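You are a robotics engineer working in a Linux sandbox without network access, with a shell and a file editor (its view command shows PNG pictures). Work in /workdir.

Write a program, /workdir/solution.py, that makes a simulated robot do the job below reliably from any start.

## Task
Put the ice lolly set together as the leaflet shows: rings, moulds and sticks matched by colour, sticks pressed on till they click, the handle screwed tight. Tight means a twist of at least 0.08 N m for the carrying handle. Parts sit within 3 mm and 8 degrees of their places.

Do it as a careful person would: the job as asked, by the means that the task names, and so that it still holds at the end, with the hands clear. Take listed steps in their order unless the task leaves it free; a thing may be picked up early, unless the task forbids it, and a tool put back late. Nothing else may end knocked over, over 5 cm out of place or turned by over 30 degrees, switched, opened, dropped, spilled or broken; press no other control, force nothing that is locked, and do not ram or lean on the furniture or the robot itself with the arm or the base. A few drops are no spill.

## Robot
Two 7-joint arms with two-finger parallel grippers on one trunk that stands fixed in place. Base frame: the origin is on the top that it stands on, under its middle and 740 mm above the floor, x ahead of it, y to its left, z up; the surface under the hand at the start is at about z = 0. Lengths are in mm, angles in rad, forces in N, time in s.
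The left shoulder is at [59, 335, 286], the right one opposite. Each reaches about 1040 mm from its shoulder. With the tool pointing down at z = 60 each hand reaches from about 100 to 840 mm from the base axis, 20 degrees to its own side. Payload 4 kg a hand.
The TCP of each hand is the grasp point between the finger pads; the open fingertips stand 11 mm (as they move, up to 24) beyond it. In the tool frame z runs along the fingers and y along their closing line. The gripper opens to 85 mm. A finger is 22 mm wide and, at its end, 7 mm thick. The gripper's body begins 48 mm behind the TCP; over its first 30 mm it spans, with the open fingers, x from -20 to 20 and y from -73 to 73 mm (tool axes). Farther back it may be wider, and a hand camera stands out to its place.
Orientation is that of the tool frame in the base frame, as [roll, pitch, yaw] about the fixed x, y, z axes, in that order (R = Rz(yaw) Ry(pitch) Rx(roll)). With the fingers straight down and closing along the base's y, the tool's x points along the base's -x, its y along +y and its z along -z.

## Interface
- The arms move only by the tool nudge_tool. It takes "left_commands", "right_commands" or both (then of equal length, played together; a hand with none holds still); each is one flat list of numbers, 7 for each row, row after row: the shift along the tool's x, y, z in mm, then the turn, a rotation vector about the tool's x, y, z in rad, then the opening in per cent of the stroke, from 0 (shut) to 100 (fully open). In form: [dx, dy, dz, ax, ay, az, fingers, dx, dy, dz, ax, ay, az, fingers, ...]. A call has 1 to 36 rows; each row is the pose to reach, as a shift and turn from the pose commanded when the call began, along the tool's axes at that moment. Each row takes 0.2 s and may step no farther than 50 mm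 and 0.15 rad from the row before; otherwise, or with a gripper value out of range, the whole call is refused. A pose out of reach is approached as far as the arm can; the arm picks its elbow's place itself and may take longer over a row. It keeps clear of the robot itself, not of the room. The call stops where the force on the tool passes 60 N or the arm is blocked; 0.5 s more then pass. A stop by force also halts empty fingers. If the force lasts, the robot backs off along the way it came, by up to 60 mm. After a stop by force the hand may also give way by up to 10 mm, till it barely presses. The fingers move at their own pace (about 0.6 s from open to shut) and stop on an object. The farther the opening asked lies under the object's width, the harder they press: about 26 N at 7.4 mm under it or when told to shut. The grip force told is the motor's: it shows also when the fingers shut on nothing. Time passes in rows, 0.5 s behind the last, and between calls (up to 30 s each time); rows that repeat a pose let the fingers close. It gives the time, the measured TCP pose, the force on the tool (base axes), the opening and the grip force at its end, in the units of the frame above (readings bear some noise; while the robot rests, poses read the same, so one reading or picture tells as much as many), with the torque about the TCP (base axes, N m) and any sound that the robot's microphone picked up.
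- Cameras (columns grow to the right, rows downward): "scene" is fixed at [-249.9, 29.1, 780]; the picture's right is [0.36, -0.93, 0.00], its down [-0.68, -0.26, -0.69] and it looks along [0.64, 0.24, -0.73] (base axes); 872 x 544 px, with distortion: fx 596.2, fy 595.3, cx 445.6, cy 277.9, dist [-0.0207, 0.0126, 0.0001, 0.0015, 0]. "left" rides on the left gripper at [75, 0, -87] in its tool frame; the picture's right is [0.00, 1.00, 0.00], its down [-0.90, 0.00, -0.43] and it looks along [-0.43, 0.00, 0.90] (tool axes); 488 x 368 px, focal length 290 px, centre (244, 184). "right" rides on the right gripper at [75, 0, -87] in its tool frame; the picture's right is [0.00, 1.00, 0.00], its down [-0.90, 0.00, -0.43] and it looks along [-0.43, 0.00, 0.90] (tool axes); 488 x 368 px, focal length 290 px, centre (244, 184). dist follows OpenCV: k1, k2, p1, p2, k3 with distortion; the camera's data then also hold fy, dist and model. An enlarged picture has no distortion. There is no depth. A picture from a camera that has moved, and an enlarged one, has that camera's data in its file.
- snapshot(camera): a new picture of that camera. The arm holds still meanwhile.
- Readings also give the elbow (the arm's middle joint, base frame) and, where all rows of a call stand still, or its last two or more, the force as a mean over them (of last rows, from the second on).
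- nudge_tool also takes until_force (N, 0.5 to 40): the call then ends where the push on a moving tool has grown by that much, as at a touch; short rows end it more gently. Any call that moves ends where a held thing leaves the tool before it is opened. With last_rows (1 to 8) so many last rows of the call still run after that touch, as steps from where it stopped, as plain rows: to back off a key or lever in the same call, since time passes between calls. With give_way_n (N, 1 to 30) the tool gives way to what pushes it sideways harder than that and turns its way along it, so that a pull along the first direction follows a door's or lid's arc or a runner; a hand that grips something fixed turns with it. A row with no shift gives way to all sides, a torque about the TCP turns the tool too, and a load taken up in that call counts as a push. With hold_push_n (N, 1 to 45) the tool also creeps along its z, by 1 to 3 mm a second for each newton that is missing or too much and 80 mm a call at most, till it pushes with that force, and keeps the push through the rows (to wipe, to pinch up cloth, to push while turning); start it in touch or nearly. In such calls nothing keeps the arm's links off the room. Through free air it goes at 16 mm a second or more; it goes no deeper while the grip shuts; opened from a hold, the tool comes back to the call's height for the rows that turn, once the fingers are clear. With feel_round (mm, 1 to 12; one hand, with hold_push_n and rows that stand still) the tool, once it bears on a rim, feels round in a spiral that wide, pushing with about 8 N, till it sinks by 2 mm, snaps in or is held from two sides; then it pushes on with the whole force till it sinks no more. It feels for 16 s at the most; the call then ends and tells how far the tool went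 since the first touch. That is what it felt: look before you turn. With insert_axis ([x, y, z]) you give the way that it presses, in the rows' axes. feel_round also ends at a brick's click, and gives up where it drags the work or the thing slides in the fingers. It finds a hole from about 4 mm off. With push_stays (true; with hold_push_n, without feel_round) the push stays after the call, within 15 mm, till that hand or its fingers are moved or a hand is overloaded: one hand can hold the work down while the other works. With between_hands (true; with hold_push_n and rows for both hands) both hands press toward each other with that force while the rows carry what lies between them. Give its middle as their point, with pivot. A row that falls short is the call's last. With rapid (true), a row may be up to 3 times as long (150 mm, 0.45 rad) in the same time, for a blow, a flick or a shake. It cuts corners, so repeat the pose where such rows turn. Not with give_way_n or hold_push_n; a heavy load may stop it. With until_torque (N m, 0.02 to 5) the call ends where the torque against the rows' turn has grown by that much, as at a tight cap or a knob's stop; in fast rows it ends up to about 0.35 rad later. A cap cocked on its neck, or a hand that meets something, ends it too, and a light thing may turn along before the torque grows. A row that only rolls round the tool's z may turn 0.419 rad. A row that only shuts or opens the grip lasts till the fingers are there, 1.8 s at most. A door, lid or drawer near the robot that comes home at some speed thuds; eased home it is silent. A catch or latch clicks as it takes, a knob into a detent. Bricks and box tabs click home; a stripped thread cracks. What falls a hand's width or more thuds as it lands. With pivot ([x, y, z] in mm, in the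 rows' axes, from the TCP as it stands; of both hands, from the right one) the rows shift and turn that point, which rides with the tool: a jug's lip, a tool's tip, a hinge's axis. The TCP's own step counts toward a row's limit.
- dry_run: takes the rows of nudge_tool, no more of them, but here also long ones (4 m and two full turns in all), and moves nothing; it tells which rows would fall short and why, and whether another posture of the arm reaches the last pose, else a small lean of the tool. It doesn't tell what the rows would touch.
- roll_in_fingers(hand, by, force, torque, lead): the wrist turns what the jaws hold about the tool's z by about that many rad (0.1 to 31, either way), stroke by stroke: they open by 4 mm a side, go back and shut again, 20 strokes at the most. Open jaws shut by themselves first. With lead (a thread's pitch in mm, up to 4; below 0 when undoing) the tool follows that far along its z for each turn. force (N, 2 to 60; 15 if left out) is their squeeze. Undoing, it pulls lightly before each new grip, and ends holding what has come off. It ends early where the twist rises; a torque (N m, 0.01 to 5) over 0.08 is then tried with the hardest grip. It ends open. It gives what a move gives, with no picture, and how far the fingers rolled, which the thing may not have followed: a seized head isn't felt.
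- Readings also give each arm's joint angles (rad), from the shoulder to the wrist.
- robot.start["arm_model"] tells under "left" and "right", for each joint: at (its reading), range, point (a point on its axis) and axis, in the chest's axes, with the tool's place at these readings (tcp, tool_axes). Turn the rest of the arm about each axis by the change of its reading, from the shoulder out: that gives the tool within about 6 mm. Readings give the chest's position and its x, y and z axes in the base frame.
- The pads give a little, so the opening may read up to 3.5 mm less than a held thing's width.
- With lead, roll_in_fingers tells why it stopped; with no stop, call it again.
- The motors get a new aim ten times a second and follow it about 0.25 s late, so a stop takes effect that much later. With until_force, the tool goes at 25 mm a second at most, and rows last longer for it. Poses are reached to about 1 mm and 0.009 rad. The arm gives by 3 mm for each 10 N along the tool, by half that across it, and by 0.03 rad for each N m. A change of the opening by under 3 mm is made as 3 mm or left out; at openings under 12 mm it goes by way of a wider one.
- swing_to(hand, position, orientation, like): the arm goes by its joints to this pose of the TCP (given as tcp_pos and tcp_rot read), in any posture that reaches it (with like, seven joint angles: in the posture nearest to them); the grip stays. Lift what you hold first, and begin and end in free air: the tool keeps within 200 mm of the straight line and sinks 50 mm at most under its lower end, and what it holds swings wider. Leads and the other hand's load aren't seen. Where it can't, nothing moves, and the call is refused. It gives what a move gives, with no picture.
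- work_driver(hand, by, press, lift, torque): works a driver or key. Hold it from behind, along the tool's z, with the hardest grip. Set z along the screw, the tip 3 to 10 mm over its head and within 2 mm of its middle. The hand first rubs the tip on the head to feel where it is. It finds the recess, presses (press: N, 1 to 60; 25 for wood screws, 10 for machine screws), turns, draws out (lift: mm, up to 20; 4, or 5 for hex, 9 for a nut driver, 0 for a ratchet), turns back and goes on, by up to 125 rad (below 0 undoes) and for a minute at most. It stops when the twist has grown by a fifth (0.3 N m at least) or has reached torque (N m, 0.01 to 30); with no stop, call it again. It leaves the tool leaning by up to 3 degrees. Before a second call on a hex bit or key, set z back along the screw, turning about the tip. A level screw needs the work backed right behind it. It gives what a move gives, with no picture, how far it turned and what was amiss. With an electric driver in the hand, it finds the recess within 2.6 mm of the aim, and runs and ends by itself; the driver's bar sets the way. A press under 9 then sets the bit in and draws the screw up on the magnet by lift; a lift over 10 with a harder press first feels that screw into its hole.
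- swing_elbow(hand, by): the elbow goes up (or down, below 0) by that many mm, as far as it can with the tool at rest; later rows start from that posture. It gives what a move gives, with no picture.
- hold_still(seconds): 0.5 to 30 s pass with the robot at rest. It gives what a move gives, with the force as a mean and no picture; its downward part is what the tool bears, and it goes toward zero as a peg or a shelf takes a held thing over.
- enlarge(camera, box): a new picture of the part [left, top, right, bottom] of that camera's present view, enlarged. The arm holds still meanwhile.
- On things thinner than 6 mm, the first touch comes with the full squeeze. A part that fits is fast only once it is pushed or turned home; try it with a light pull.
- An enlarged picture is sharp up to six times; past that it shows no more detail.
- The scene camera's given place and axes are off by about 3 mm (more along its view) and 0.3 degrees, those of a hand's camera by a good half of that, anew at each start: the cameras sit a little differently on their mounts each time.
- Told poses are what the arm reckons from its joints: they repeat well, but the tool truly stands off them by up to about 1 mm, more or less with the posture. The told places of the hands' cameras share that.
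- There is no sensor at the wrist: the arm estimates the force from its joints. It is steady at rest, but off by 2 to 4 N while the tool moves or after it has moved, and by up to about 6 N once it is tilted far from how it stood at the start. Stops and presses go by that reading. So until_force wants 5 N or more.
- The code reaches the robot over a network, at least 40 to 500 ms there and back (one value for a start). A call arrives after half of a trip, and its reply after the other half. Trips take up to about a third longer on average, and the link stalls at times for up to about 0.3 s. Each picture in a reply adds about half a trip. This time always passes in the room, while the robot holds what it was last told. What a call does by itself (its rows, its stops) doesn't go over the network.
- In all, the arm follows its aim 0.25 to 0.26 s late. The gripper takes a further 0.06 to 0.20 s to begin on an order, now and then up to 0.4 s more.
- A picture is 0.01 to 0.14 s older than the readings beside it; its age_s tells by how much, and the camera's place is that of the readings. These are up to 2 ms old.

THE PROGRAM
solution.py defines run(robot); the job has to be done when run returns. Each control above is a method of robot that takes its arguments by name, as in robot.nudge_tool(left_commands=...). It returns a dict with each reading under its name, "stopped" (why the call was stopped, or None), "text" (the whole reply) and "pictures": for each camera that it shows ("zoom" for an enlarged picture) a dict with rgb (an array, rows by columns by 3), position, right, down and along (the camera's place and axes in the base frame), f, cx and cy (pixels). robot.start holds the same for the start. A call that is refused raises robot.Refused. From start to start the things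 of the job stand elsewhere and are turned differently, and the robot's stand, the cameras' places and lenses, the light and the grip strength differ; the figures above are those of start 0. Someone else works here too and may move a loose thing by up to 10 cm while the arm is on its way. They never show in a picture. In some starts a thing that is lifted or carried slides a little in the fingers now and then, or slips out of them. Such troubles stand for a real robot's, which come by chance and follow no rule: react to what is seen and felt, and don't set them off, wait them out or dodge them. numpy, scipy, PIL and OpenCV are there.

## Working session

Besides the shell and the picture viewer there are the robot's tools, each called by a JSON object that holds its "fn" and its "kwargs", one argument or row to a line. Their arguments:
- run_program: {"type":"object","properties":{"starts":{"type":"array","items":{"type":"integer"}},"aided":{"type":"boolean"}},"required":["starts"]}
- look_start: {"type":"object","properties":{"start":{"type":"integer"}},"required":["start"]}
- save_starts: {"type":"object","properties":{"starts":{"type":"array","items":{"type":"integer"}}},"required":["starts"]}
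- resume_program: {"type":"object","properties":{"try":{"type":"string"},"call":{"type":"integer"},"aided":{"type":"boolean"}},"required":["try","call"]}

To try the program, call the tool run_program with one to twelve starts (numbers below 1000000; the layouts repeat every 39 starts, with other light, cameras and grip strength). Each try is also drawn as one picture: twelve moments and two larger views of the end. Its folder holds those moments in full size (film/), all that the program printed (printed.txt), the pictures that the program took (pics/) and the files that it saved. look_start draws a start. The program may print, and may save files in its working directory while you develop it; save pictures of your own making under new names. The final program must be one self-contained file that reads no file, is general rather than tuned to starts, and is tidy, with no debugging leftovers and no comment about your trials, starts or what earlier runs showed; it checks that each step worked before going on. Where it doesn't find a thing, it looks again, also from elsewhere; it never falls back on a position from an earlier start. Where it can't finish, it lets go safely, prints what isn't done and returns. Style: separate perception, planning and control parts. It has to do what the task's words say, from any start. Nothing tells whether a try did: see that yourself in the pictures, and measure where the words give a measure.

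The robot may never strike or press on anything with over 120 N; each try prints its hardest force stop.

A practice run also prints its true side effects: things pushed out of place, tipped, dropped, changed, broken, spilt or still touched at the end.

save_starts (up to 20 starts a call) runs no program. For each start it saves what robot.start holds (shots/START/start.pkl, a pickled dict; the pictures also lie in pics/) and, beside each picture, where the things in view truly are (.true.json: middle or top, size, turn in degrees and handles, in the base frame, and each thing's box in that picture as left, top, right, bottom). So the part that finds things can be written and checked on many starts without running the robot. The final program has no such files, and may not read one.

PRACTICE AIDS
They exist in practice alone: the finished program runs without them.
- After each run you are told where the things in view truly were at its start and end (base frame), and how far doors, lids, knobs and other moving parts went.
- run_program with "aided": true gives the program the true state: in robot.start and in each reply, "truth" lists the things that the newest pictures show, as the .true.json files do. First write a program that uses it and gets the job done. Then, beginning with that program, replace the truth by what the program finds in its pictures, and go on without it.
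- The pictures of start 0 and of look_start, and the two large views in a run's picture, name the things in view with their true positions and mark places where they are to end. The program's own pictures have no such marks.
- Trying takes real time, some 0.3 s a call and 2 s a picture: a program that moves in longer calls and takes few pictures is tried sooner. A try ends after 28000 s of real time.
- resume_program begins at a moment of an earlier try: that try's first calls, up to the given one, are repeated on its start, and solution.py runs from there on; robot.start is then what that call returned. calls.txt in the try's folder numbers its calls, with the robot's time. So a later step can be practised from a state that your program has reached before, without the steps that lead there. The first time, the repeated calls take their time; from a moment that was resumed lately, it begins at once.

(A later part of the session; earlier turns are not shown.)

```bash
cd /workdir && ls -la . src dev sets | head -150 && wc -l src/* && cat /tmp/d1.txt | tail -5
```

```text
.:
total 44
drwxr-xr-x 10 agent agent 4096 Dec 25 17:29 .
drwxr-xr-x 22 root  root  4096 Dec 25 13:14 ..
drwxr-xr-x  2 agent agent 4096 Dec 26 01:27 dev
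drwxr-xr-x  2 agent agent 4096 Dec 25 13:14 pics
drwxr-xr-x 91 agent agent 4096 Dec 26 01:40 runs
drwxr-xr-x  2 agent agent 4096 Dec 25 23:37 sets
drwxr-xr-x 41 agent agent 4096 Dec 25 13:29 shots
-rw-r--r--  1 agent agent 1014 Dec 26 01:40 solution.py
drwxr-xr-x  2 agent agent 4096 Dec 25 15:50 src
drwxr-xr-x  3 agent agent 4096 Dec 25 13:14 start0
drwxr-xr-x  2 agent agent 4096 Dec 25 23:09 v

dev:
total 832
drwxr-xr-x  2 agent agent   4096 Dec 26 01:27 .
drwxr-xr-x 10 agent agent   4096 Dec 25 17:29 ..
-rw-r--r--  1 agent agent 121772 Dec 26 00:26 base.py
-rw-r--r--  1 agent agent 108008 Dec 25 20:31 base022.py
-rw-r--r--  1 agent agent 117836 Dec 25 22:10 base023.py
-rw-r--r--  1 agent agent 121772 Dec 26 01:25 base026.py
-rw-r--r--  1 agent agent    265 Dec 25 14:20 build.py
-rw-r--r--  1 agent agent   1239 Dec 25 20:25 carry.py
-rw-r--r--  1 agent agent   1372 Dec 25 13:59 cover.py
-rw-r--r--  1 agent agent   1913 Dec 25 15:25 data.py
-rw-r--r--  1 agent agent   4676 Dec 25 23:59 debug.py
-rw-r--r--  1 agent agent   1635 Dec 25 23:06 drops.py
-rw-r--r--  1 agent agent   1871 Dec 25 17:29 dump.py
-rw-r--r--  1 agent agent    139 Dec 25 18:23 ed.py
-rw-r--r--  1 agent agent   2661 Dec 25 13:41 explib.py
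-rw-r--r--  1 agent agent   1012 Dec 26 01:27 feel_exp.py
-rw-r--r--  1 agent agent   1274 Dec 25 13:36 grip.py
-rw-r--r--  1 agent agent    698 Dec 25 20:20 hist.py
-rw-r--r--  1 agent agent 107033 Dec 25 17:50 last_solution.py
-rwxr-xr-x  1 agent agent    199 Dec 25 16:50 lg.sh
-rw-r--r--  1 agent agent    472 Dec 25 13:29 mont.py
-rw-r--r--  1 agent agent    884 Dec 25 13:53 ortho.py
-rw-r--r--  1 agent agent   1849 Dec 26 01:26 probes.py
-rw-r--r--  1 agent agent   1549 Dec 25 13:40 prof.py
-rw-r--r--  1 agent agent   1285 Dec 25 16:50 rp.py
-rw-r--r--  1 agent agent   2225 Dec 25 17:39 sets.py
-rw-r--r--  1 agent agent   1256 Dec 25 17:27 slides.py
-rwxr-xr-x  1 agent agent    251 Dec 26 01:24 sm.sh
-rw-r--r--  1 agent agent    827 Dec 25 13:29 summ.py
-rw-r--r--  1 agent agent   3047 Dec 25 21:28 surv.py
-rw-r--r--  1 agent agent   1225 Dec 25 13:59 survey_exp.py
-rw-r--r--  1 agent agent    984 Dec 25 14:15 t1.py
-rw-r--r--  1 agent agent    470 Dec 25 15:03 t10.py
-rw-r--r--  1 agent agent    779 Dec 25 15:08 t11.py
-rw-r--r--  1 agent agent    935 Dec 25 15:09 t12.py
-rw-r--r--  1 agent agent    864 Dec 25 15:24 t13.py
-rw-r--r--  1 agent agent   2586 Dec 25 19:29 t14.py
-rw-r--r--  1 agent agent    713 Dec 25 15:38 t15.py
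-rw-r--r--  1 agent agent   1526 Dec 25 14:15 t2.py
-rw-r--r--  1 agent agent    755 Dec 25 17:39 t20.py
-rw-r--r--  1 agent agent    680 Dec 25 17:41 t21.py
-rw-r--r--  1 agent agent    996 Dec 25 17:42 t22.py
-rw-r--r--  1 agent agent   1330 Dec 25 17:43 t23.py
-rw-r--r--  1 agent agent   1250 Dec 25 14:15 t3.py
-rw-r--r--  1 agent agent    501 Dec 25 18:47 t30.py
-rw-r--r--  1 agent agent    938 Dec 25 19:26 t31.py
-rw-r--r--  1 agent agent    464 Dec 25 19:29 t32.py
-rw-r--r--  1 agent agent   1334 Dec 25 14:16 t4.py
-rw-r--r--  1 agent agent    507 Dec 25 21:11 t40.py
-rw-r--r--  1 agent agent   1267 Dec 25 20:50 t41.py
-rw-r--r--  1 agent agent   2103 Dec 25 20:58 t42.py
-rw-r--r--  1 agent agent    585 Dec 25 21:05 t43.py
-rw-r--r--  1 agent agent    899 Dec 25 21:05 t44.py
-rw-r--r--  1 agent agent   1040 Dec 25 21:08 t45.py
-rw-r--r--  1 agent agent    809 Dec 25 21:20 t46.py
-rw-r--r--  1 agent agent    898 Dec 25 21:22 t47.py
-rw-r--r--  1 agent agent    522 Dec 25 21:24 t48.py
-rw-r--r--  1 agent agent   1360 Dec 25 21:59 t49.py
-rw-r--r--  1 agent agent   1254 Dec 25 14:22 t5.py
-rw-r--r--  1 agent agent   2149 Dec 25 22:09 t50.py
-rw-r--r--  1 agent agent    877 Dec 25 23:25 t51.py
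-rw-r--r--  1 agent agent   1157 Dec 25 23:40 t52.py
-rw-r--r--  1 agent agent    931 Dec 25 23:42 t53.py
-rw-r--r--  1 agent agent    613 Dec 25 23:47 t54.py
-rw-r--r--  1 agent agent   1523 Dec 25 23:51 t55.py
-rw-r--r--  1 agent agent   1636 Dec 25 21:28 t6.py
-rw-r--r--  1 agent agent   1501 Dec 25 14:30 t7.py
-rw-r--r--  1 agent agent    638 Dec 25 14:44 t8.py
-rw-r--r--  1 agent agent    874 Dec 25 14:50 t9.py

sets:
total 553400
drwxr-xr-x  2 agent agent     4096 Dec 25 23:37 .
drwxr-xr-x 10 agent agent     4096 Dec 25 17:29 ..
-rw-r--r--  1 agent agent 18607897 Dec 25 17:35 017_start11.pkl
-rw-r--r--  1 agent agent 26863507 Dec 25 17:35 017_start12.pkl
-rw-r--r--  1 agent agent 22199688 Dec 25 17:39 017_start2.pkl
-rw-r--r--  1 agent agent 15825732 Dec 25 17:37 017_start5.pkl
-rw-r--r--  1 agent agent 20640834 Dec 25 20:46 021_start11.pkl
-rw-r--r--  1 agent agent 25151265 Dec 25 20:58 021_start30.pkl
-rw-r--r--  1 agent agent 25635026 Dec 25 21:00 021_start5.pkl
-rw-r--r--  1 agent agent 23387302 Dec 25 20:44 021_start9.pkl
-rw-r--r--  1 agent agent 33783677 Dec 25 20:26 022_start39.pkl
-rw-r--r--  1 agent agent 22513732 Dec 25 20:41 022_start43.pkl
-rw-r--r--  1 agent agent 20889324 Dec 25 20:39 022_start45.pkl
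-rw-r--r--  1 agent agent 30786748 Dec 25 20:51 022_start51.pkl
-rw-r--r--  1 agent agent 25607961 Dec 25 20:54 022_start55.pkl
-rw-r--r--  1 agent agent 27811574 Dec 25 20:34 022_start61.pkl
-rw-r--r--  1 agent agent 24598544 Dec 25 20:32 022_start74.pkl
-rw-r--r--  1 agent agent 25406480 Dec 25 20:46 022_start75.pkl
-rw-r--r--  1 agent agent 24966595 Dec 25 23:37 023_start41.pkl
-rw-r--r--  1 agent agent 30537622 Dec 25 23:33 023_start45.pkl
-rw-r--r--  1 agent agent 48903769 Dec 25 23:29 023_start48.pkl
-rw-r--r--  1 agent agent 26675485 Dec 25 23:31 023_start52.pkl
-rw-r--r--  1 agent agent 21378727 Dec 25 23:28 023_start61.pkl
-rw-r--r--  1 agent agent 24465545 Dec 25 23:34 023_start67.pkl

src:
total 152
drwxr-xr-x  2 agent agent  4096 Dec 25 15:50 .
drwxr-xr-x 10 agent agent  4096 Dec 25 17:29 ..
-rw-r--r--  1 agent agent  3972 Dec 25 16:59 00_head.py
-rw-r--r--  1 agent agent 14805 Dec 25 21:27 10_shapes.py
-rw-r--r--  1 agent agent 11193 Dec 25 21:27 20_view.py
-rw-r--r--  1 agent agent 17765 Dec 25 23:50 30_find.py
-rw-r--r--  1 agent agent  8640 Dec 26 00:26 35_scene.py
-rw-r--r--  1 agent agent  5913 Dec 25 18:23 40_kin.py
-rw-r--r--  1 agent agent  6021 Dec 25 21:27 50_route.py
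-rw-r--r--  1 agent agent  7765 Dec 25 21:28 52_holds.py
-rw-r--r--  1 agent agent 16994 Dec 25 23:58 54_plan.py
-rw-r--r--  1 agent agent  5519 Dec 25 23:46 60_arm.py
-rw-r--r--  1 agent agent 18397 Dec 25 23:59 70_skills.py
-rw-r--r--  1 agent agent  4788 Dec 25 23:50 80_job.py
   128 src/00_head.py
   323 src/10_shapes.py
   212 src/20_view.py
   320 src/30_find.py
   164 src/35_scene.py
   104 src/40_kin.py
   107 src/50_route.py
   152 src/52_holds.py
   292 src/54_plan.py
   126 src/60_arm.py
   373 src/70_skills.py
   108 src/80_job.py
  2409 total
```

```bash
cd /workdir && cat src/70_skills.py
```

```text
# ======================================================================================
# Control: the skills
# ======================================================================================

class Trouble(Exception):
    """A step didn't go as planned."""


class Surprise(Trouble):
    """The things aren't where they were thought to be."""


class Misfit(Trouble):
    """A part can't go into its seat as it is held."""


class Change(Trouble):
    """Something has shifted a little: it is known where to, but the step has to be planned anew."""


class Entry(NamedTuple):
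    """How a part goes into its seat; the heights are those of its foot above its final place."""
    rim: float                    # here it meets the opening
    sinking: tuple                # from there it sinks at least and at most so far if it has found it
    rest: float                   # here it stops by itself
    pushes: tuple                 # at the first attempt and at later ones


ENTRIES = {"mould": Entry(26, (7, 34), 0, (9, 9)), "stick": Entry(4, (2.5, 12), 0, (20, 28)),
           "handle": Entry(14, (5.5, 12.5), 5, (7, 7))}
# The places round the aim at which an opening is felt for, with a fresh look before each round.
PROBES = [np.zeros((1, 3)), np.vstack([np.zeros(3), 1.4 * heading(np.arange(6) * np.pi / 3)]),
          2.8 * heading(np.arange(10) * np.pi / 5)]
# Where the hands look at the table from: x, y and the direction of the look in degrees.
LOOKOUTS = {
    "left": [(300, 480, -30), (380, 620, -70), (570, 560, -130), (420, 440, -140), (340, 270, -175), (590, 330, 160),
             (520, 330, 80), (330, 330, 60)],
    "right": [(270, 130, -10), (240, -60, 10), (260, -150, -60), (380, -90, -130), (340, 60, -180), (390, -60, 110),
              (230, 60, 110)],
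}
FAR_LOOKOUTS = {"left": [(300, 520, 170), (420, 720, 20), (560, 600, 45), (680, 450, 10)],
                "right": [(180, 170, -150), (160, -180, 150)]}
LOOKOUT_HEIGHT = 380.0
GUARD = 12.0                      # a push that ends a move which isn't meant to touch anything
MOST_SLIDES = 2                   # a part that has slid more often is set down and taken anew
CLEARANCE = 18.0                  # a part is lined up this high over the opening of its seat
SCREW_PUSH = 12.0
YIELDING = 0.15                   # mm that a turning hand gives way for each N from the side
TIGHT = 0.15                      # the twist asked for, with a margin
MOST_TURNING = 40.0


def tool_for(arm, goal):
    """The tool's pose, turned as little as may be, at which the part in the fingers is placed like the goal."""
    tool = arm.pose
    rot = rotation_onto(tool.rot @ arm.held.axis, goal.axis) @ tool.rot
    return Pose(goal.pose.pos - rot @ arm.held.pose.pos, rot)


class Skills:
    """What the robot can do to the scene; each skill checks its outcome and keeps the scene up to date."""

    def __init__(self, rig, scene, planner):
        self.rig, self.scene, self.planner = rig, scene, planner
        self.eyes = {hand: Eye() for hand in HANDS}

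    # ---------------------------------------------------------------- moving and looking

    def travel(self, arm, tool, joints, to_seat=False):
        """Takes a hand through free air to a pose, in about the posture given; to a seat only while its hold is good."""
        joints = joints if (exact := arm.kinematics.solve(tool, joints)) is None else exact
        for stride in (0.9, 0.6, 0.4, 0.3, 0.2):
            route = self.planner.route(arm.hand, joints, arm.balls())
            if route is None:
                raise Trouble("no clear way for the arm")
            stops = [q for a, b in zip(route, route[1:])
                     for q in np.linspace(a, b, int(np.abs(b - a)[:6].max() / stride) + 2)[1:]]
            for q in stops:
                if to_seat:
                    self.check_hold(arm)
                stopped = arm.swing(tool if q is stops[-1] else arm.kinematics.forward(q), q)
                self.check_grip(arm)
                if stopped and not stopped.startswith("refused"):
                    raise Surprise(f"the arm was stopped: {stopped}")
                if stopped or not arm.kinematics.alike(arm.joints, q):
                    break
            else:
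                return
        raise Trouble("the arm can't take the way planned")

    def park(self, arm):
        parked = PARKED[arm.hand]
        if not arm.kinematics.alike(arm.joints, parked):
            self.travel(arm, arm.kinematics.forward(parked), parked)

    def begin_with(self, hand):
        self.park(self.rig.arms[other_hand(hand)])
        return self.rig.arms[hand]

    def move(self, arm, goal, step=20.0, **options):
        """A straight move that is meant to touch nothing."""
        stopped = arm.glide(goal, step, **options)
        self.check_grip(arm)
        if stopped:
            raise Surprise(f"the hand was stopped: {stopped}")

    @contextmanager
    def way_back(self, arm, way):
        """If what is done within goes wrong, the hand comes out along this way, as far as where it began."""
        start = arm.commanded.pos
        try:
            yield
        except Trouble:
            arm.glide(arm.commanded.shifted(way * (way @ (start - arm.commanded.pos))), 15)
            raise

    def look(self, arm):
        picture = self.rig.robot.snapshot(camera=arm.hand)["pictures"][arm.hand]
        return View(picture, self.eyes[arm.hand], arm.pose, arm.width)

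    def look_past_load(self, arm):
        """A picture of the scene, after the place of any part in the fingers has been checked in it."""
        view = self.look(arm)
        if arm.held:
            before, arm.held = arm.held, check_held(arm.held, view, arm.pose, self.scene.solids())
            arm.slides += arm.held.offset_from(before) > 5
            view.open *= view.beside(arm.held.carried(arm.pose).solids, margin=1.5)
        return view

    def survey(self, again):
        """Looks the table over; if again, to its far ends and from places that stray a little from the usual."""
        views = []
        for hand in HANDS:
            arm, mine, lookouts = self.begin_with(hand), [], LOOKOUTS[hand] + again * FAR_LOOKOUTS[hand]
            for x, y, direction in lookouts + again * self.planner.rng.uniform(-25, 25, (len(lookouts), 3)):
                height = LOOKOUT_HEIGHT + (50 if arm.held else 0)
                tool = Pose(np.array([x, y, height]), pointing_down(np.radians(direction + 180)))
                if (joints := self.planner.posture(hand, tool)) is not None:
                    self.travel(arm, tool, joints)
                    mine.append(self.look_past_load(arm))
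            if self.eyes[hand].wood is None:
                self.eyes[hand].balance(mine)
            views += mine
        held = [arm.held.carried(arm.pose) for arm in self.rig.arms.values() if arm.held]
        return self.scene.take_in(views, list(self.eyes.values()), held, wide=again)

    # ---------------------------------------------------------------- taking and letting go

    def check_grip(self, arm):
        if arm.held and arm.width < 4:
            name, arm.held = arm.held.name, None
            raise Surprise(f"the {name} slipped out of the fingers")

    def grasp(self, access):
        """Shuts the fingers on a part, looking at it on the way there; returns the arm and the part as seen."""
        arm, part, views = self.begin_with(access.hand), access.part, []
        arm.set_fingers(access.opening)
        self.travel(arm, access.tool.backed(STANDOFF), access.backed)
        with self.way_back(arm, -access.tool.rot[:, 2]):
            for distance in (45, 0):
                views.append(self.look(arm))
                part = self.scene.check_part(part, views)
                if part is None:
                    raise self.missed(access.part, "isn't where it was")
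                if part.offset_from(access.part) > 9:
                    raise Change(f"the {part.name} lies differently")
                goal = arm.aim_for(access.tool_at(part).backed(distance))
                if not arm.can_glide(goal):
                    raise Trouble(f"the hand can't get to the {part.name}")
                self.move(arm, goal, until_force=GUARD)
            arm.set_fingers(0)
            if abs(arm.width - access.hold.width) > 4:
                arm.set_fingers(access.opening)
                raise self.missed(part, "isn't between the fingers")
        return arm, part

    def missed(self, part, how):
        """The surprise that a part isn't there; it won't be believed in so readily again."""
        self.scene.ghosts.append(part)
        return Surprise(f"the {part.name} {how}")

    def take(self, access):
        arm, part = self.grasp(access)
        self.scene.parts.remove(part)
        arm.held, arm.first_width, arm.slides = part.carried(arm.pose.inverse()), arm.width, 0
        lifted = arm.commanded.shifted(STANDOFF * access.way)
        if arm.glide(arm.commanded.shifted(STANDOFF / 2 * access.way), 5, until_force=20) and arm.width > 4:
            self.let_go(arm, access.opening, arm.held.carried(arm.pose))
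            raise Surprise(f"the {part.name} doesn't come away")
        arm.glide(lifted, 20)
        self.check_grip(arm)
        self.look_past_load(arm)

    def shove(self, shove):
        """Pushes a part away with the shut fingers; where it ends has to be seen afterwards."""
        arm = self.begin_with(shove.hand)
        arm.set_fingers(0)
        self.travel(arm, shove.tool.backed(STANDOFF), shove.backed)
        part = self.scene.check_part(shove.part, [self.look(arm)])
        if part is None or part.offset_from(shove.part) > 9:
            raise self.missed(shove.part, "isn't where it was")
        with self.way_back(arm, -shove.tool.rot[:, 2]):
            self.move(arm, arm.aim_for(shove.tool.shifted(part.middle - shove.part.middle)), until_force=GUARD)
        arm.glide(arm.commanded.shifted(shove.by), 4, until_force=8)
        self.move(arm, arm.commanded.shifted(-5 * unit(shove.by)))
        self.move(arm, arm.commanded.backed(STANDOFF), 15)

    def let_go(self, arm, opening, part=None):
        """Opens the fingers and draws the hand back; part is what it held, as it is left."""
        arm.held = None
        if part:
            self.scene.add(part)
        arm.set_fingers(opening)
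        self.move(arm, arm.commanded.backed(STANDOFF), 15)

    def put(self, transfer):
        """Puts the part in the fingers where a transfer has it end."""
        access = transfer.put
        arm = self.begin_with(access.hand)
        self.travel(arm, access.tool.shifted(STANDOFF * access.way), access.lifted, to_seat=bool(transfer.seat))
        with self.way_back(arm, access.way):
            part = self.insert(arm, transfer.seat) if transfer.seat else self.set_down(arm, access.part)
        self.let_go(arm, access.opening, part)
        found = self.scene.check_part(part, [self.look(arm)])
        if found is None or (transfer.seat and found.offset_from(part) > 8):
            raise self.missed(part, "isn't where it was put")

    def check_load(self, arm):
        """As look_past_load, for a step that has been planned for the part as it sat in the fingers."""
        before, view = arm.slides, self.look_past_load(arm)
        if before < arm.slides <= 2 * MOST_SLIDES:
            raise Change(f"the {arm.held.name} has slid in the fingers")
        return view

    def check_hold(self, arm):
        """A part that sits at the fingers' very edge, or in a way that can't be told, isn't taken over the stand."""
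        unclear = arm.slides and abs(arm.held.axis[2]) < 0.95 and arm.held.support < 0.6
        if unclear or arm.slides > MOST_SLIDES or arm.width < arm.first_width - 1.3:
            raise Misfit(f"the {arm.held.name} is held badly")

    def set_down(self, arm, rest):
        """Lowers the part in the fingers till it touches the table; returns it as it is left."""
        self.check_load(arm)
        tool = arm.aim_for(tool_for(arm, rest))
        self.move(arm, tool.shifted(25 * UP), until_force=GUARD)
        arm.glide(tool.shifted(-7 * UP), 1.0, until_force=5)
        self.check_grip(arm)
        return rest

    # ---------------------------------------------------------------- seating

    def insert(self, arm, seat):
        """Lowers the part in the fingers into its seat, and returns it as it is left there."""
        entry, hover = ENTRIES[seat.kind], arm.commanded.pos
        for attempt, probes in enumerate(PROBES):
            if self.close_in(arm, seat) and self.feel_for(arm, seat, probes, entry.pushes[attempt > 0]):
                part = self.scene.seated(seat)
                return part.placed(part.pose.shifted(entry.rest * UP))
            self.move(arm, arm.commanded.shifted((hover - arm.commanded.pos) * UP))
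        raise Misfit(f"the {arm.held.name} doesn't go into its place")

    def close_in(self, arm, seat):
        """Brings the part in the fingers just over its seat, with a look before and after; tells whether it got there."""
        views = [self.check_load(arm)]
        self.check_hold(arm)
        self.check_stand(views)
        tool = arm.aim_for(tool_for(arm, self.scene.seated(seat)))
        if arm.glide(tool.shifted((ENTRIES[seat.kind].rim + CLEARANCE) * UP), until_force=GUARD):
            self.check_grip(arm)
            return False
        self.check_stand([*views, self.check_load(arm)])
        return True

    def check_stand(self, views):
        before = self.scene.stand
        if not self.scene.check_stand(views):
            raise Surprise("the stand isn't where it was")
        if self.scene.stand.offset_from(before) > 12:
            raise Change("the stand has moved")

    def feel_for(self, arm, seat, probes, push):
        """Pushes the part down at one place round its seat after another; tells whether it went in."""
        entry, goal = ENTRIES[seat.kind], self.scene.seated(seat)
        tool, rim, clear = arm.aim_for(tool_for(arm, goal)), entry.rim, entry.rim + CLEARANCE

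        def touch_down(place):
            """The height of the part's foot where it bears on something, or None."""
            self.move(arm, tool.shifted(place + clear * UP), 3)
            self.rig.sounds.clear()
            lowest = rim - entry.sinking[1] - 3 - 0.35 * push
            touched = arm.glide(tool.shifted(place + lowest * UP), 1.5, until_force=push)
            self.check_grip(arm)
            return (arm.held.carried(arm.pose).pose.pos - goal.pose.pos)[2] if touched else None

        if seat.kind == "handle":             # it sinks so little that the stud's top is felt first, off the middle
            rim = touch_down(6 * tool.rot[:, 1])
            if rim is None or abs(rim - entry.rim) > 10:
                return False
            clear = rim + 5
        for probe in probes:
            self.move(arm, arm.commanded.shifted((tool.pos + clear * UP - arm.commanded.pos) * UP), 3)
            height = touch_down(probe)
            if seat.kind == "stick" and self.rig.heard("snap", "click"):
                self.scene.fastened.add(seat)
                return True
            if height is None or rim - height > entry.sinking[0]:
                return height is not None and rim - height < entry.sinking[1]
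            clear = max(height, rim) + 5
        return False

    def press(self, access, seat):
        """Takes a stick that stands in its mould from the top, and presses it home."""
        arm, _ = self.grasp(access)
        start = arm.commanded
        arm.glide(start.shifted(-18 * UP), 1.5, until_force=32)
        arm.glide(start.shifted(-2 * UP), 3)
        self.let_go(arm, access.opening)
        self.scene.fastened.add(seat)

    def screw(self, access, seat):
        """Turns the handle down stroke by stroke till it is tight."""
        arm, handle = self.grasp(access)
        arm.set_fingers(access.opening)
        back, forth = self.planner.free_roll(arm.hand, arm.balls(), handle)
        slack = []                # readings of the twist with no load on the wrist
        for _ in range(8):
            arm.roll(back / 8)
            slack.append(arm.twist)
        start, turned = arm.pose, 0.0
        while turned < MOST_TURNING and seat not in self.scene.fastened:
            arm.set_fingers(0)
            if abs(arm.width - access.hold.width) > 4:
                break
            if self.stroke(arm, forth - back, slack):
                self.scene.fastened.add(seat)
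            arm.set_fingers(access.opening)
            turned += max(arm.rolled_from(start), 0.5)
            arm.roll(-arm.rolled_from(start))
            arm.glide(arm.aim_for(start.shifted(-min(THREAD_PITCH * turned / (2 * np.pi), 5) * UP)))
        self.let_go(arm, access.opening)
        if seat not in self.scene.fastened:
            raise Surprise("the handle didn't get tight")

    def stroke(self, arm, angle, slack):
        """Turns the handle by steps, short ones where it stiffens; tells whether it is tight.

        The readings scatter, so what they show beyond the twist wanted is summed up till there is no doubt."""
        start, excess = arm.pose, 0.0
        for _ in range(30):
            twist = self.bear_and_turn(arm, 0.08 if excess else 0.4)
            excess = max(excess + twist - np.median(slack) - TIGHT, 0.0)
            if not excess:
                slack.append(twist)
            sliding_off = arm.pose.pos[2] < start.pos[2] - 6
            if excess > 0.4 or sliding_off or arm.rolled_from(start) > angle - (0 if excess else 0.3):
                break
        return excess > 0.4

    def bear_and_turn(self, arm, angle):
        """Turns the hand, bearing down so that the stand stays put and yielding sideways; returns the twist left."""
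        aside = YIELDING * arm.read("contact_force") @ arm.pose.rot[:, :2]
        arm.play(np.outer([0.5, 1, 1, 1], [*aside, 0, 0, 0, angle]), hold_push_n=SCREW_PUSH, push_stays=True)
        return arm.twist

    # ---------------------------------------------------------------- ending

    def put_down_here(self, arm):
        """Lowers the part in the fingers straight down till it touches something, and lets it go."""
        lowest = arm.held.carried(arm.pose).skin()[:, 2].min()
        arm.glide(arm.commanded.shifted(-(lowest + 3) * UP), 3, until_force=5)
        self.let_go(arm, arm.width + 15)
```

```bash
cd /workdir && cat src/80_job.py src/60_arm.py
```

```text
# ======================================================================================
# The job
# ======================================================================================

class Job:
    """Works out the next step from the state of the scene, does it, and looks again after any trouble."""

    MOST_STEPS, MOST_SURVEYS = 120, 20
    PATIENCE = 4                  # so many dead ends are looked into before a step is left unfinished

    def __init__(self, robot):
        self.rig = Rig(robot)
        self.scene = Scene([arm.kinematics.column for arm in self.rig.arms.values()])
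        self.planner = Planner(self.scene, self.rig.arms)
        self.skills = Skills(self.rig, self.scene, self.planner)
        self.transfer = None      # the one under way
        self.surveys, self.dead_ends = 0, 0
        self.doubtful = True      # whether the table has to be looked over before anything else
        self.misfit = False       # whether it has to be once the part in the fingers is set down

    def missing(self):
        """What remains to be done, in words."""
        if len(self.scene.fixtures) < len(FIXTURES):
            return [f"the {kind} wasn't found" for kind in FIXTURES if kind not in self.scene.fixtures]
        occupants = self.scene.occupants()
        return [f"a {self.scene.seated(seat).name} is " + ("not fastened" if seat in occupants else "not in its place")
                for seat in SEATS if seat not in occupants or (seat.kind != "mould" and seat not in self.scene.fastened)]

    def survey(self):
        self.surveys, self.misfit = self.surveys + 1, False
        self.doubtful = not self.skills.survey(again=self.surveys > 1)

    @contextmanager
    def trying(self, access):
        """If what is done by this access goes wrong, another is preferred from then on."""
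        try:
            yield
        except Trouble as trouble:
            if not isinstance(trouble, Change):
                self.planner.shun(access)
            raise

    def step(self):
        """Does one step; tells whether there was any to do."""
        holding = [arm for arm in self.rig.arms.values() if arm.held]
        if holding:
            onward = self.planner.onward(self.transfer, holding[0].held)
            if onward is None:
                raise Surprise("no place for the part in the fingers")
            self.transfer = onward
            with self.trying(onward.put):
                self.skills.put(onward)
            self.doubtful, self.misfit = self.misfit, False
            return True
        for seat, part in self.scene.occupants().items():
            if seat.kind != "mould" and seat not in self.scene.fastened and (access := self.planner.from_the_top(part)):
                with self.trying(access):
                    (self.skills.press if seat.kind == "stick" else self.skills.screw)(access, seat)
                return True
        self.transfer = self.planner.next_transfer(skipping=self.dead_ends > self.PATIENCE)
        if self.transfer:
            with self.trying(self.transfer.take):
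                self.skills.take(self.transfer.take)
        return self.transfer is not None

    def loosen(self):
        """At a dead end, a part that can't be taken is pushed out into the open; in any case the table is looked over."""
        self.dead_ends += 1
        self.doubtful = True
        if shove := self.planner.next_shove():
            with self.trying(shove):
                self.skills.shove(shove)

    def work(self):
        for arm in self.rig.arms.values():
            arm.glide(arm.pose.shifted((LOOKOUT_HEIGHT + 10 - arm.pose.pos[2]) * UP))
        for _ in range(self.MOST_STEPS):
            try:
                if self.doubtful:
                    if self.surveys == self.MOST_SURVEYS:
                        return
                    self.survey()
                elif not self.step():
                    if not self.missing() or self.dead_ends > 2 * self.PATIENCE:
                        return
                    self.loosen()
            except Trouble as trouble:
                print(f"Trouble: {trouble}")
                self.doubtful |= isinstance(trouble, Surprise)
                if isinstance(trouble, Misfit):
                    self.transfer, self.misfit = replace(self.transfer, put=None, seat=None), True

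    def finish(self):
        """Leaves both hands empty and clear of the work."""
        for arm in self.rig.arms.values():
            with suppress(Trouble):
                if arm.held:
                    self.skills.put_down_here(arm)
                self.skills.park(arm)


def run(robot):
    job = Job(robot)
    job.work()
    job.finish()
    print("Not done: " + "; ".join(job.missing()) if job.missing() else "The set is put together.")


# ======================================================================================
# Control: the arms
# ======================================================================================

class Arm:
    """One arm's controls and newest readings. It keeps count of the pose last commanded."""

    def __init__(self, rig, hand):
        self.rig, self.hand = rig, hand
        self.kinematics = Kinematics(rig.robot.start["arm_model"][hand], rig.chest)
        self.commanded = self.pose
        self.opening = min(self.width, STROKE)
        self.held = None          # the part in the fingers, in the tool frame
        self.first_width = 0.0    # the opening at which they took it
        self.slides = 0           # how often it has slid in them since

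    def read(self, name):
        return np.array(self.rig.readings[f"{self.hand}_{name}"], float)

    @property
    def pose(self):
        return Pose(self.read("tcp_pos"), Rotation.from_euler("xyz", self.read("tcp_rot")).as_matrix())

    @property
    def joints(self):
        return self.read("joint angles")

    @property
    def width(self):
        return float(self.read("grip_width"))

    @property
    def twist(self):
        """The torque against a turn about the tool's z."""
        return -float(self.read("moment") @ self.pose.rot[:, 2])

    def rolled_from(self, start):
        """How far the tool has turned about its z since this pose, up to three quarters of a turn."""
        return wrap(to_rotvec(start.rot.T @ self.pose.rot)[2] - np.pi / 2) + np.pi / 2

    def balls(self):
        """The spheres that fill the hand and what it holds, in the tool frame."""
        centres, radii = gripper_balls(round(min(self.width, STROKE)))
        skin = self.held.skin() if self.held else np.zeros((0, 3))
        return np.vstack([centres, skin]), np.concatenate([radii, np.full(len(skin), 2.0)])

    def aim_for(self, goal):
        """The pose to command, in free air, for the tool to come to a goal as truly as it stands off now."""
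        return goal @ self.pose.inverse() @ self.commanded

    def rows_to(self, goal, step, spin_step=0.14):
        """Rows (shift and turn) for a straight move from the commanded pose."""
        change = self.commanded.inverse() @ goal
        spin = to_rotvec(change.rot)
        count = int(max(norm(change.pos) / step, norm(spin) / spin_step)) + 1
        return np.arange(1, count + 1)[:, None] / count * np.concatenate([change.pos, spin])

    def commands(self, rows):
        fingers = np.full((len(rows), 1), 100 * self.opening / STROKE)
        return {f"{self.hand}_commands": np.hstack([rows, fingers]).round(5).ravel().tolist()}

    def play(self, rows, **options):
        """Runs rows in one call; returns why the call stopped early, or None."""
        start = self.commanded
        stopped = self.rig.call("nudge_tool", **self.commands(rows), **options)["stopped"]
        self.commanded = start @ Pose(rows[-1, :3], from_rotvec(rows[-1, 3:]))
        way = unit(self.commanded.pos - start.pos)
        if stopped and "on the row's line" in stopped:
            rot = self.pose.rot if norm(rows[-1, 3:]) > 0.01 else start.rot
            self.commanded = Pose(start.pos + way * (way @ (self.pose.pos - start.pos)), rot)
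        elif stopped or "hold_push_n" in options:
            self.commanded = self.pose
        return stopped

    def glide(self, goal, step=40.0, **options):
        """Straight to a pose, step mm in each fifth of a second; returns why it stopped early, or None."""
        while True:
            rows = self.rows_to(goal, step)
            stopped = self.play(rows[:36], **options)
            if stopped or len(rows) <= 36:
                return stopped

    def can_glide(self, goal):
        reply = self.rig.robot.dry_run(**self.commands(self.rows_to(goal, 40.0)[:36]))
        return "fall short" not in reply["text"]

    def roll(self, by):
        """Turns the tool about its own z."""
        count = int(abs(by) / 0.4) + 1
        return self.play(np.outer(np.arange(1, count + 1) / count, [0, 0, 0, 0, 0, by]))

    def swing(self, goal, joints):
        """By the joints to a pose, in the posture given; returns why it stopped early, or None."""
        orientation = Rotation.from_matrix(goal.rot).as_euler("xyz")
        try:
            stopped = self.rig.call("swing_to", hand=self.hand, position=goal.pos.tolist(),
                                    orientation=orientation.tolist(), like=joints.tolist())["stopped"]
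        except self.rig.robot.Refused as refusal:
            return f"refused: {refusal}"
        self.commanded = self.pose if stopped else goal
        return stopped

    def set_fingers(self, width):
        self.opening = float(np.clip(width, 0, STROKE))
        self.play(np.zeros((1, 6)))


class Rig:
    """The robot as a whole: its two arms and the newest readings."""

    def __init__(self, robot):
        self.robot, self.readings, self.sounds = robot, dict(robot.start), []
        self.chest = Pose(np.array(robot.start["chest position"]), np.array(robot.start["chest axes"]).T)
        self.arms = {hand: Arm(self, hand) for hand in HANDS}

    def call(self, control, **arguments):
        reply = getattr(self.robot, control)(**arguments)
        self.readings.update(reply)
        if reply.get("heard"):
            self.sounds.append(str(reply["heard"]))
        return reply

    def heard(self, *words):
        return any(word in sound for sound in self.sounds for word in words)
```

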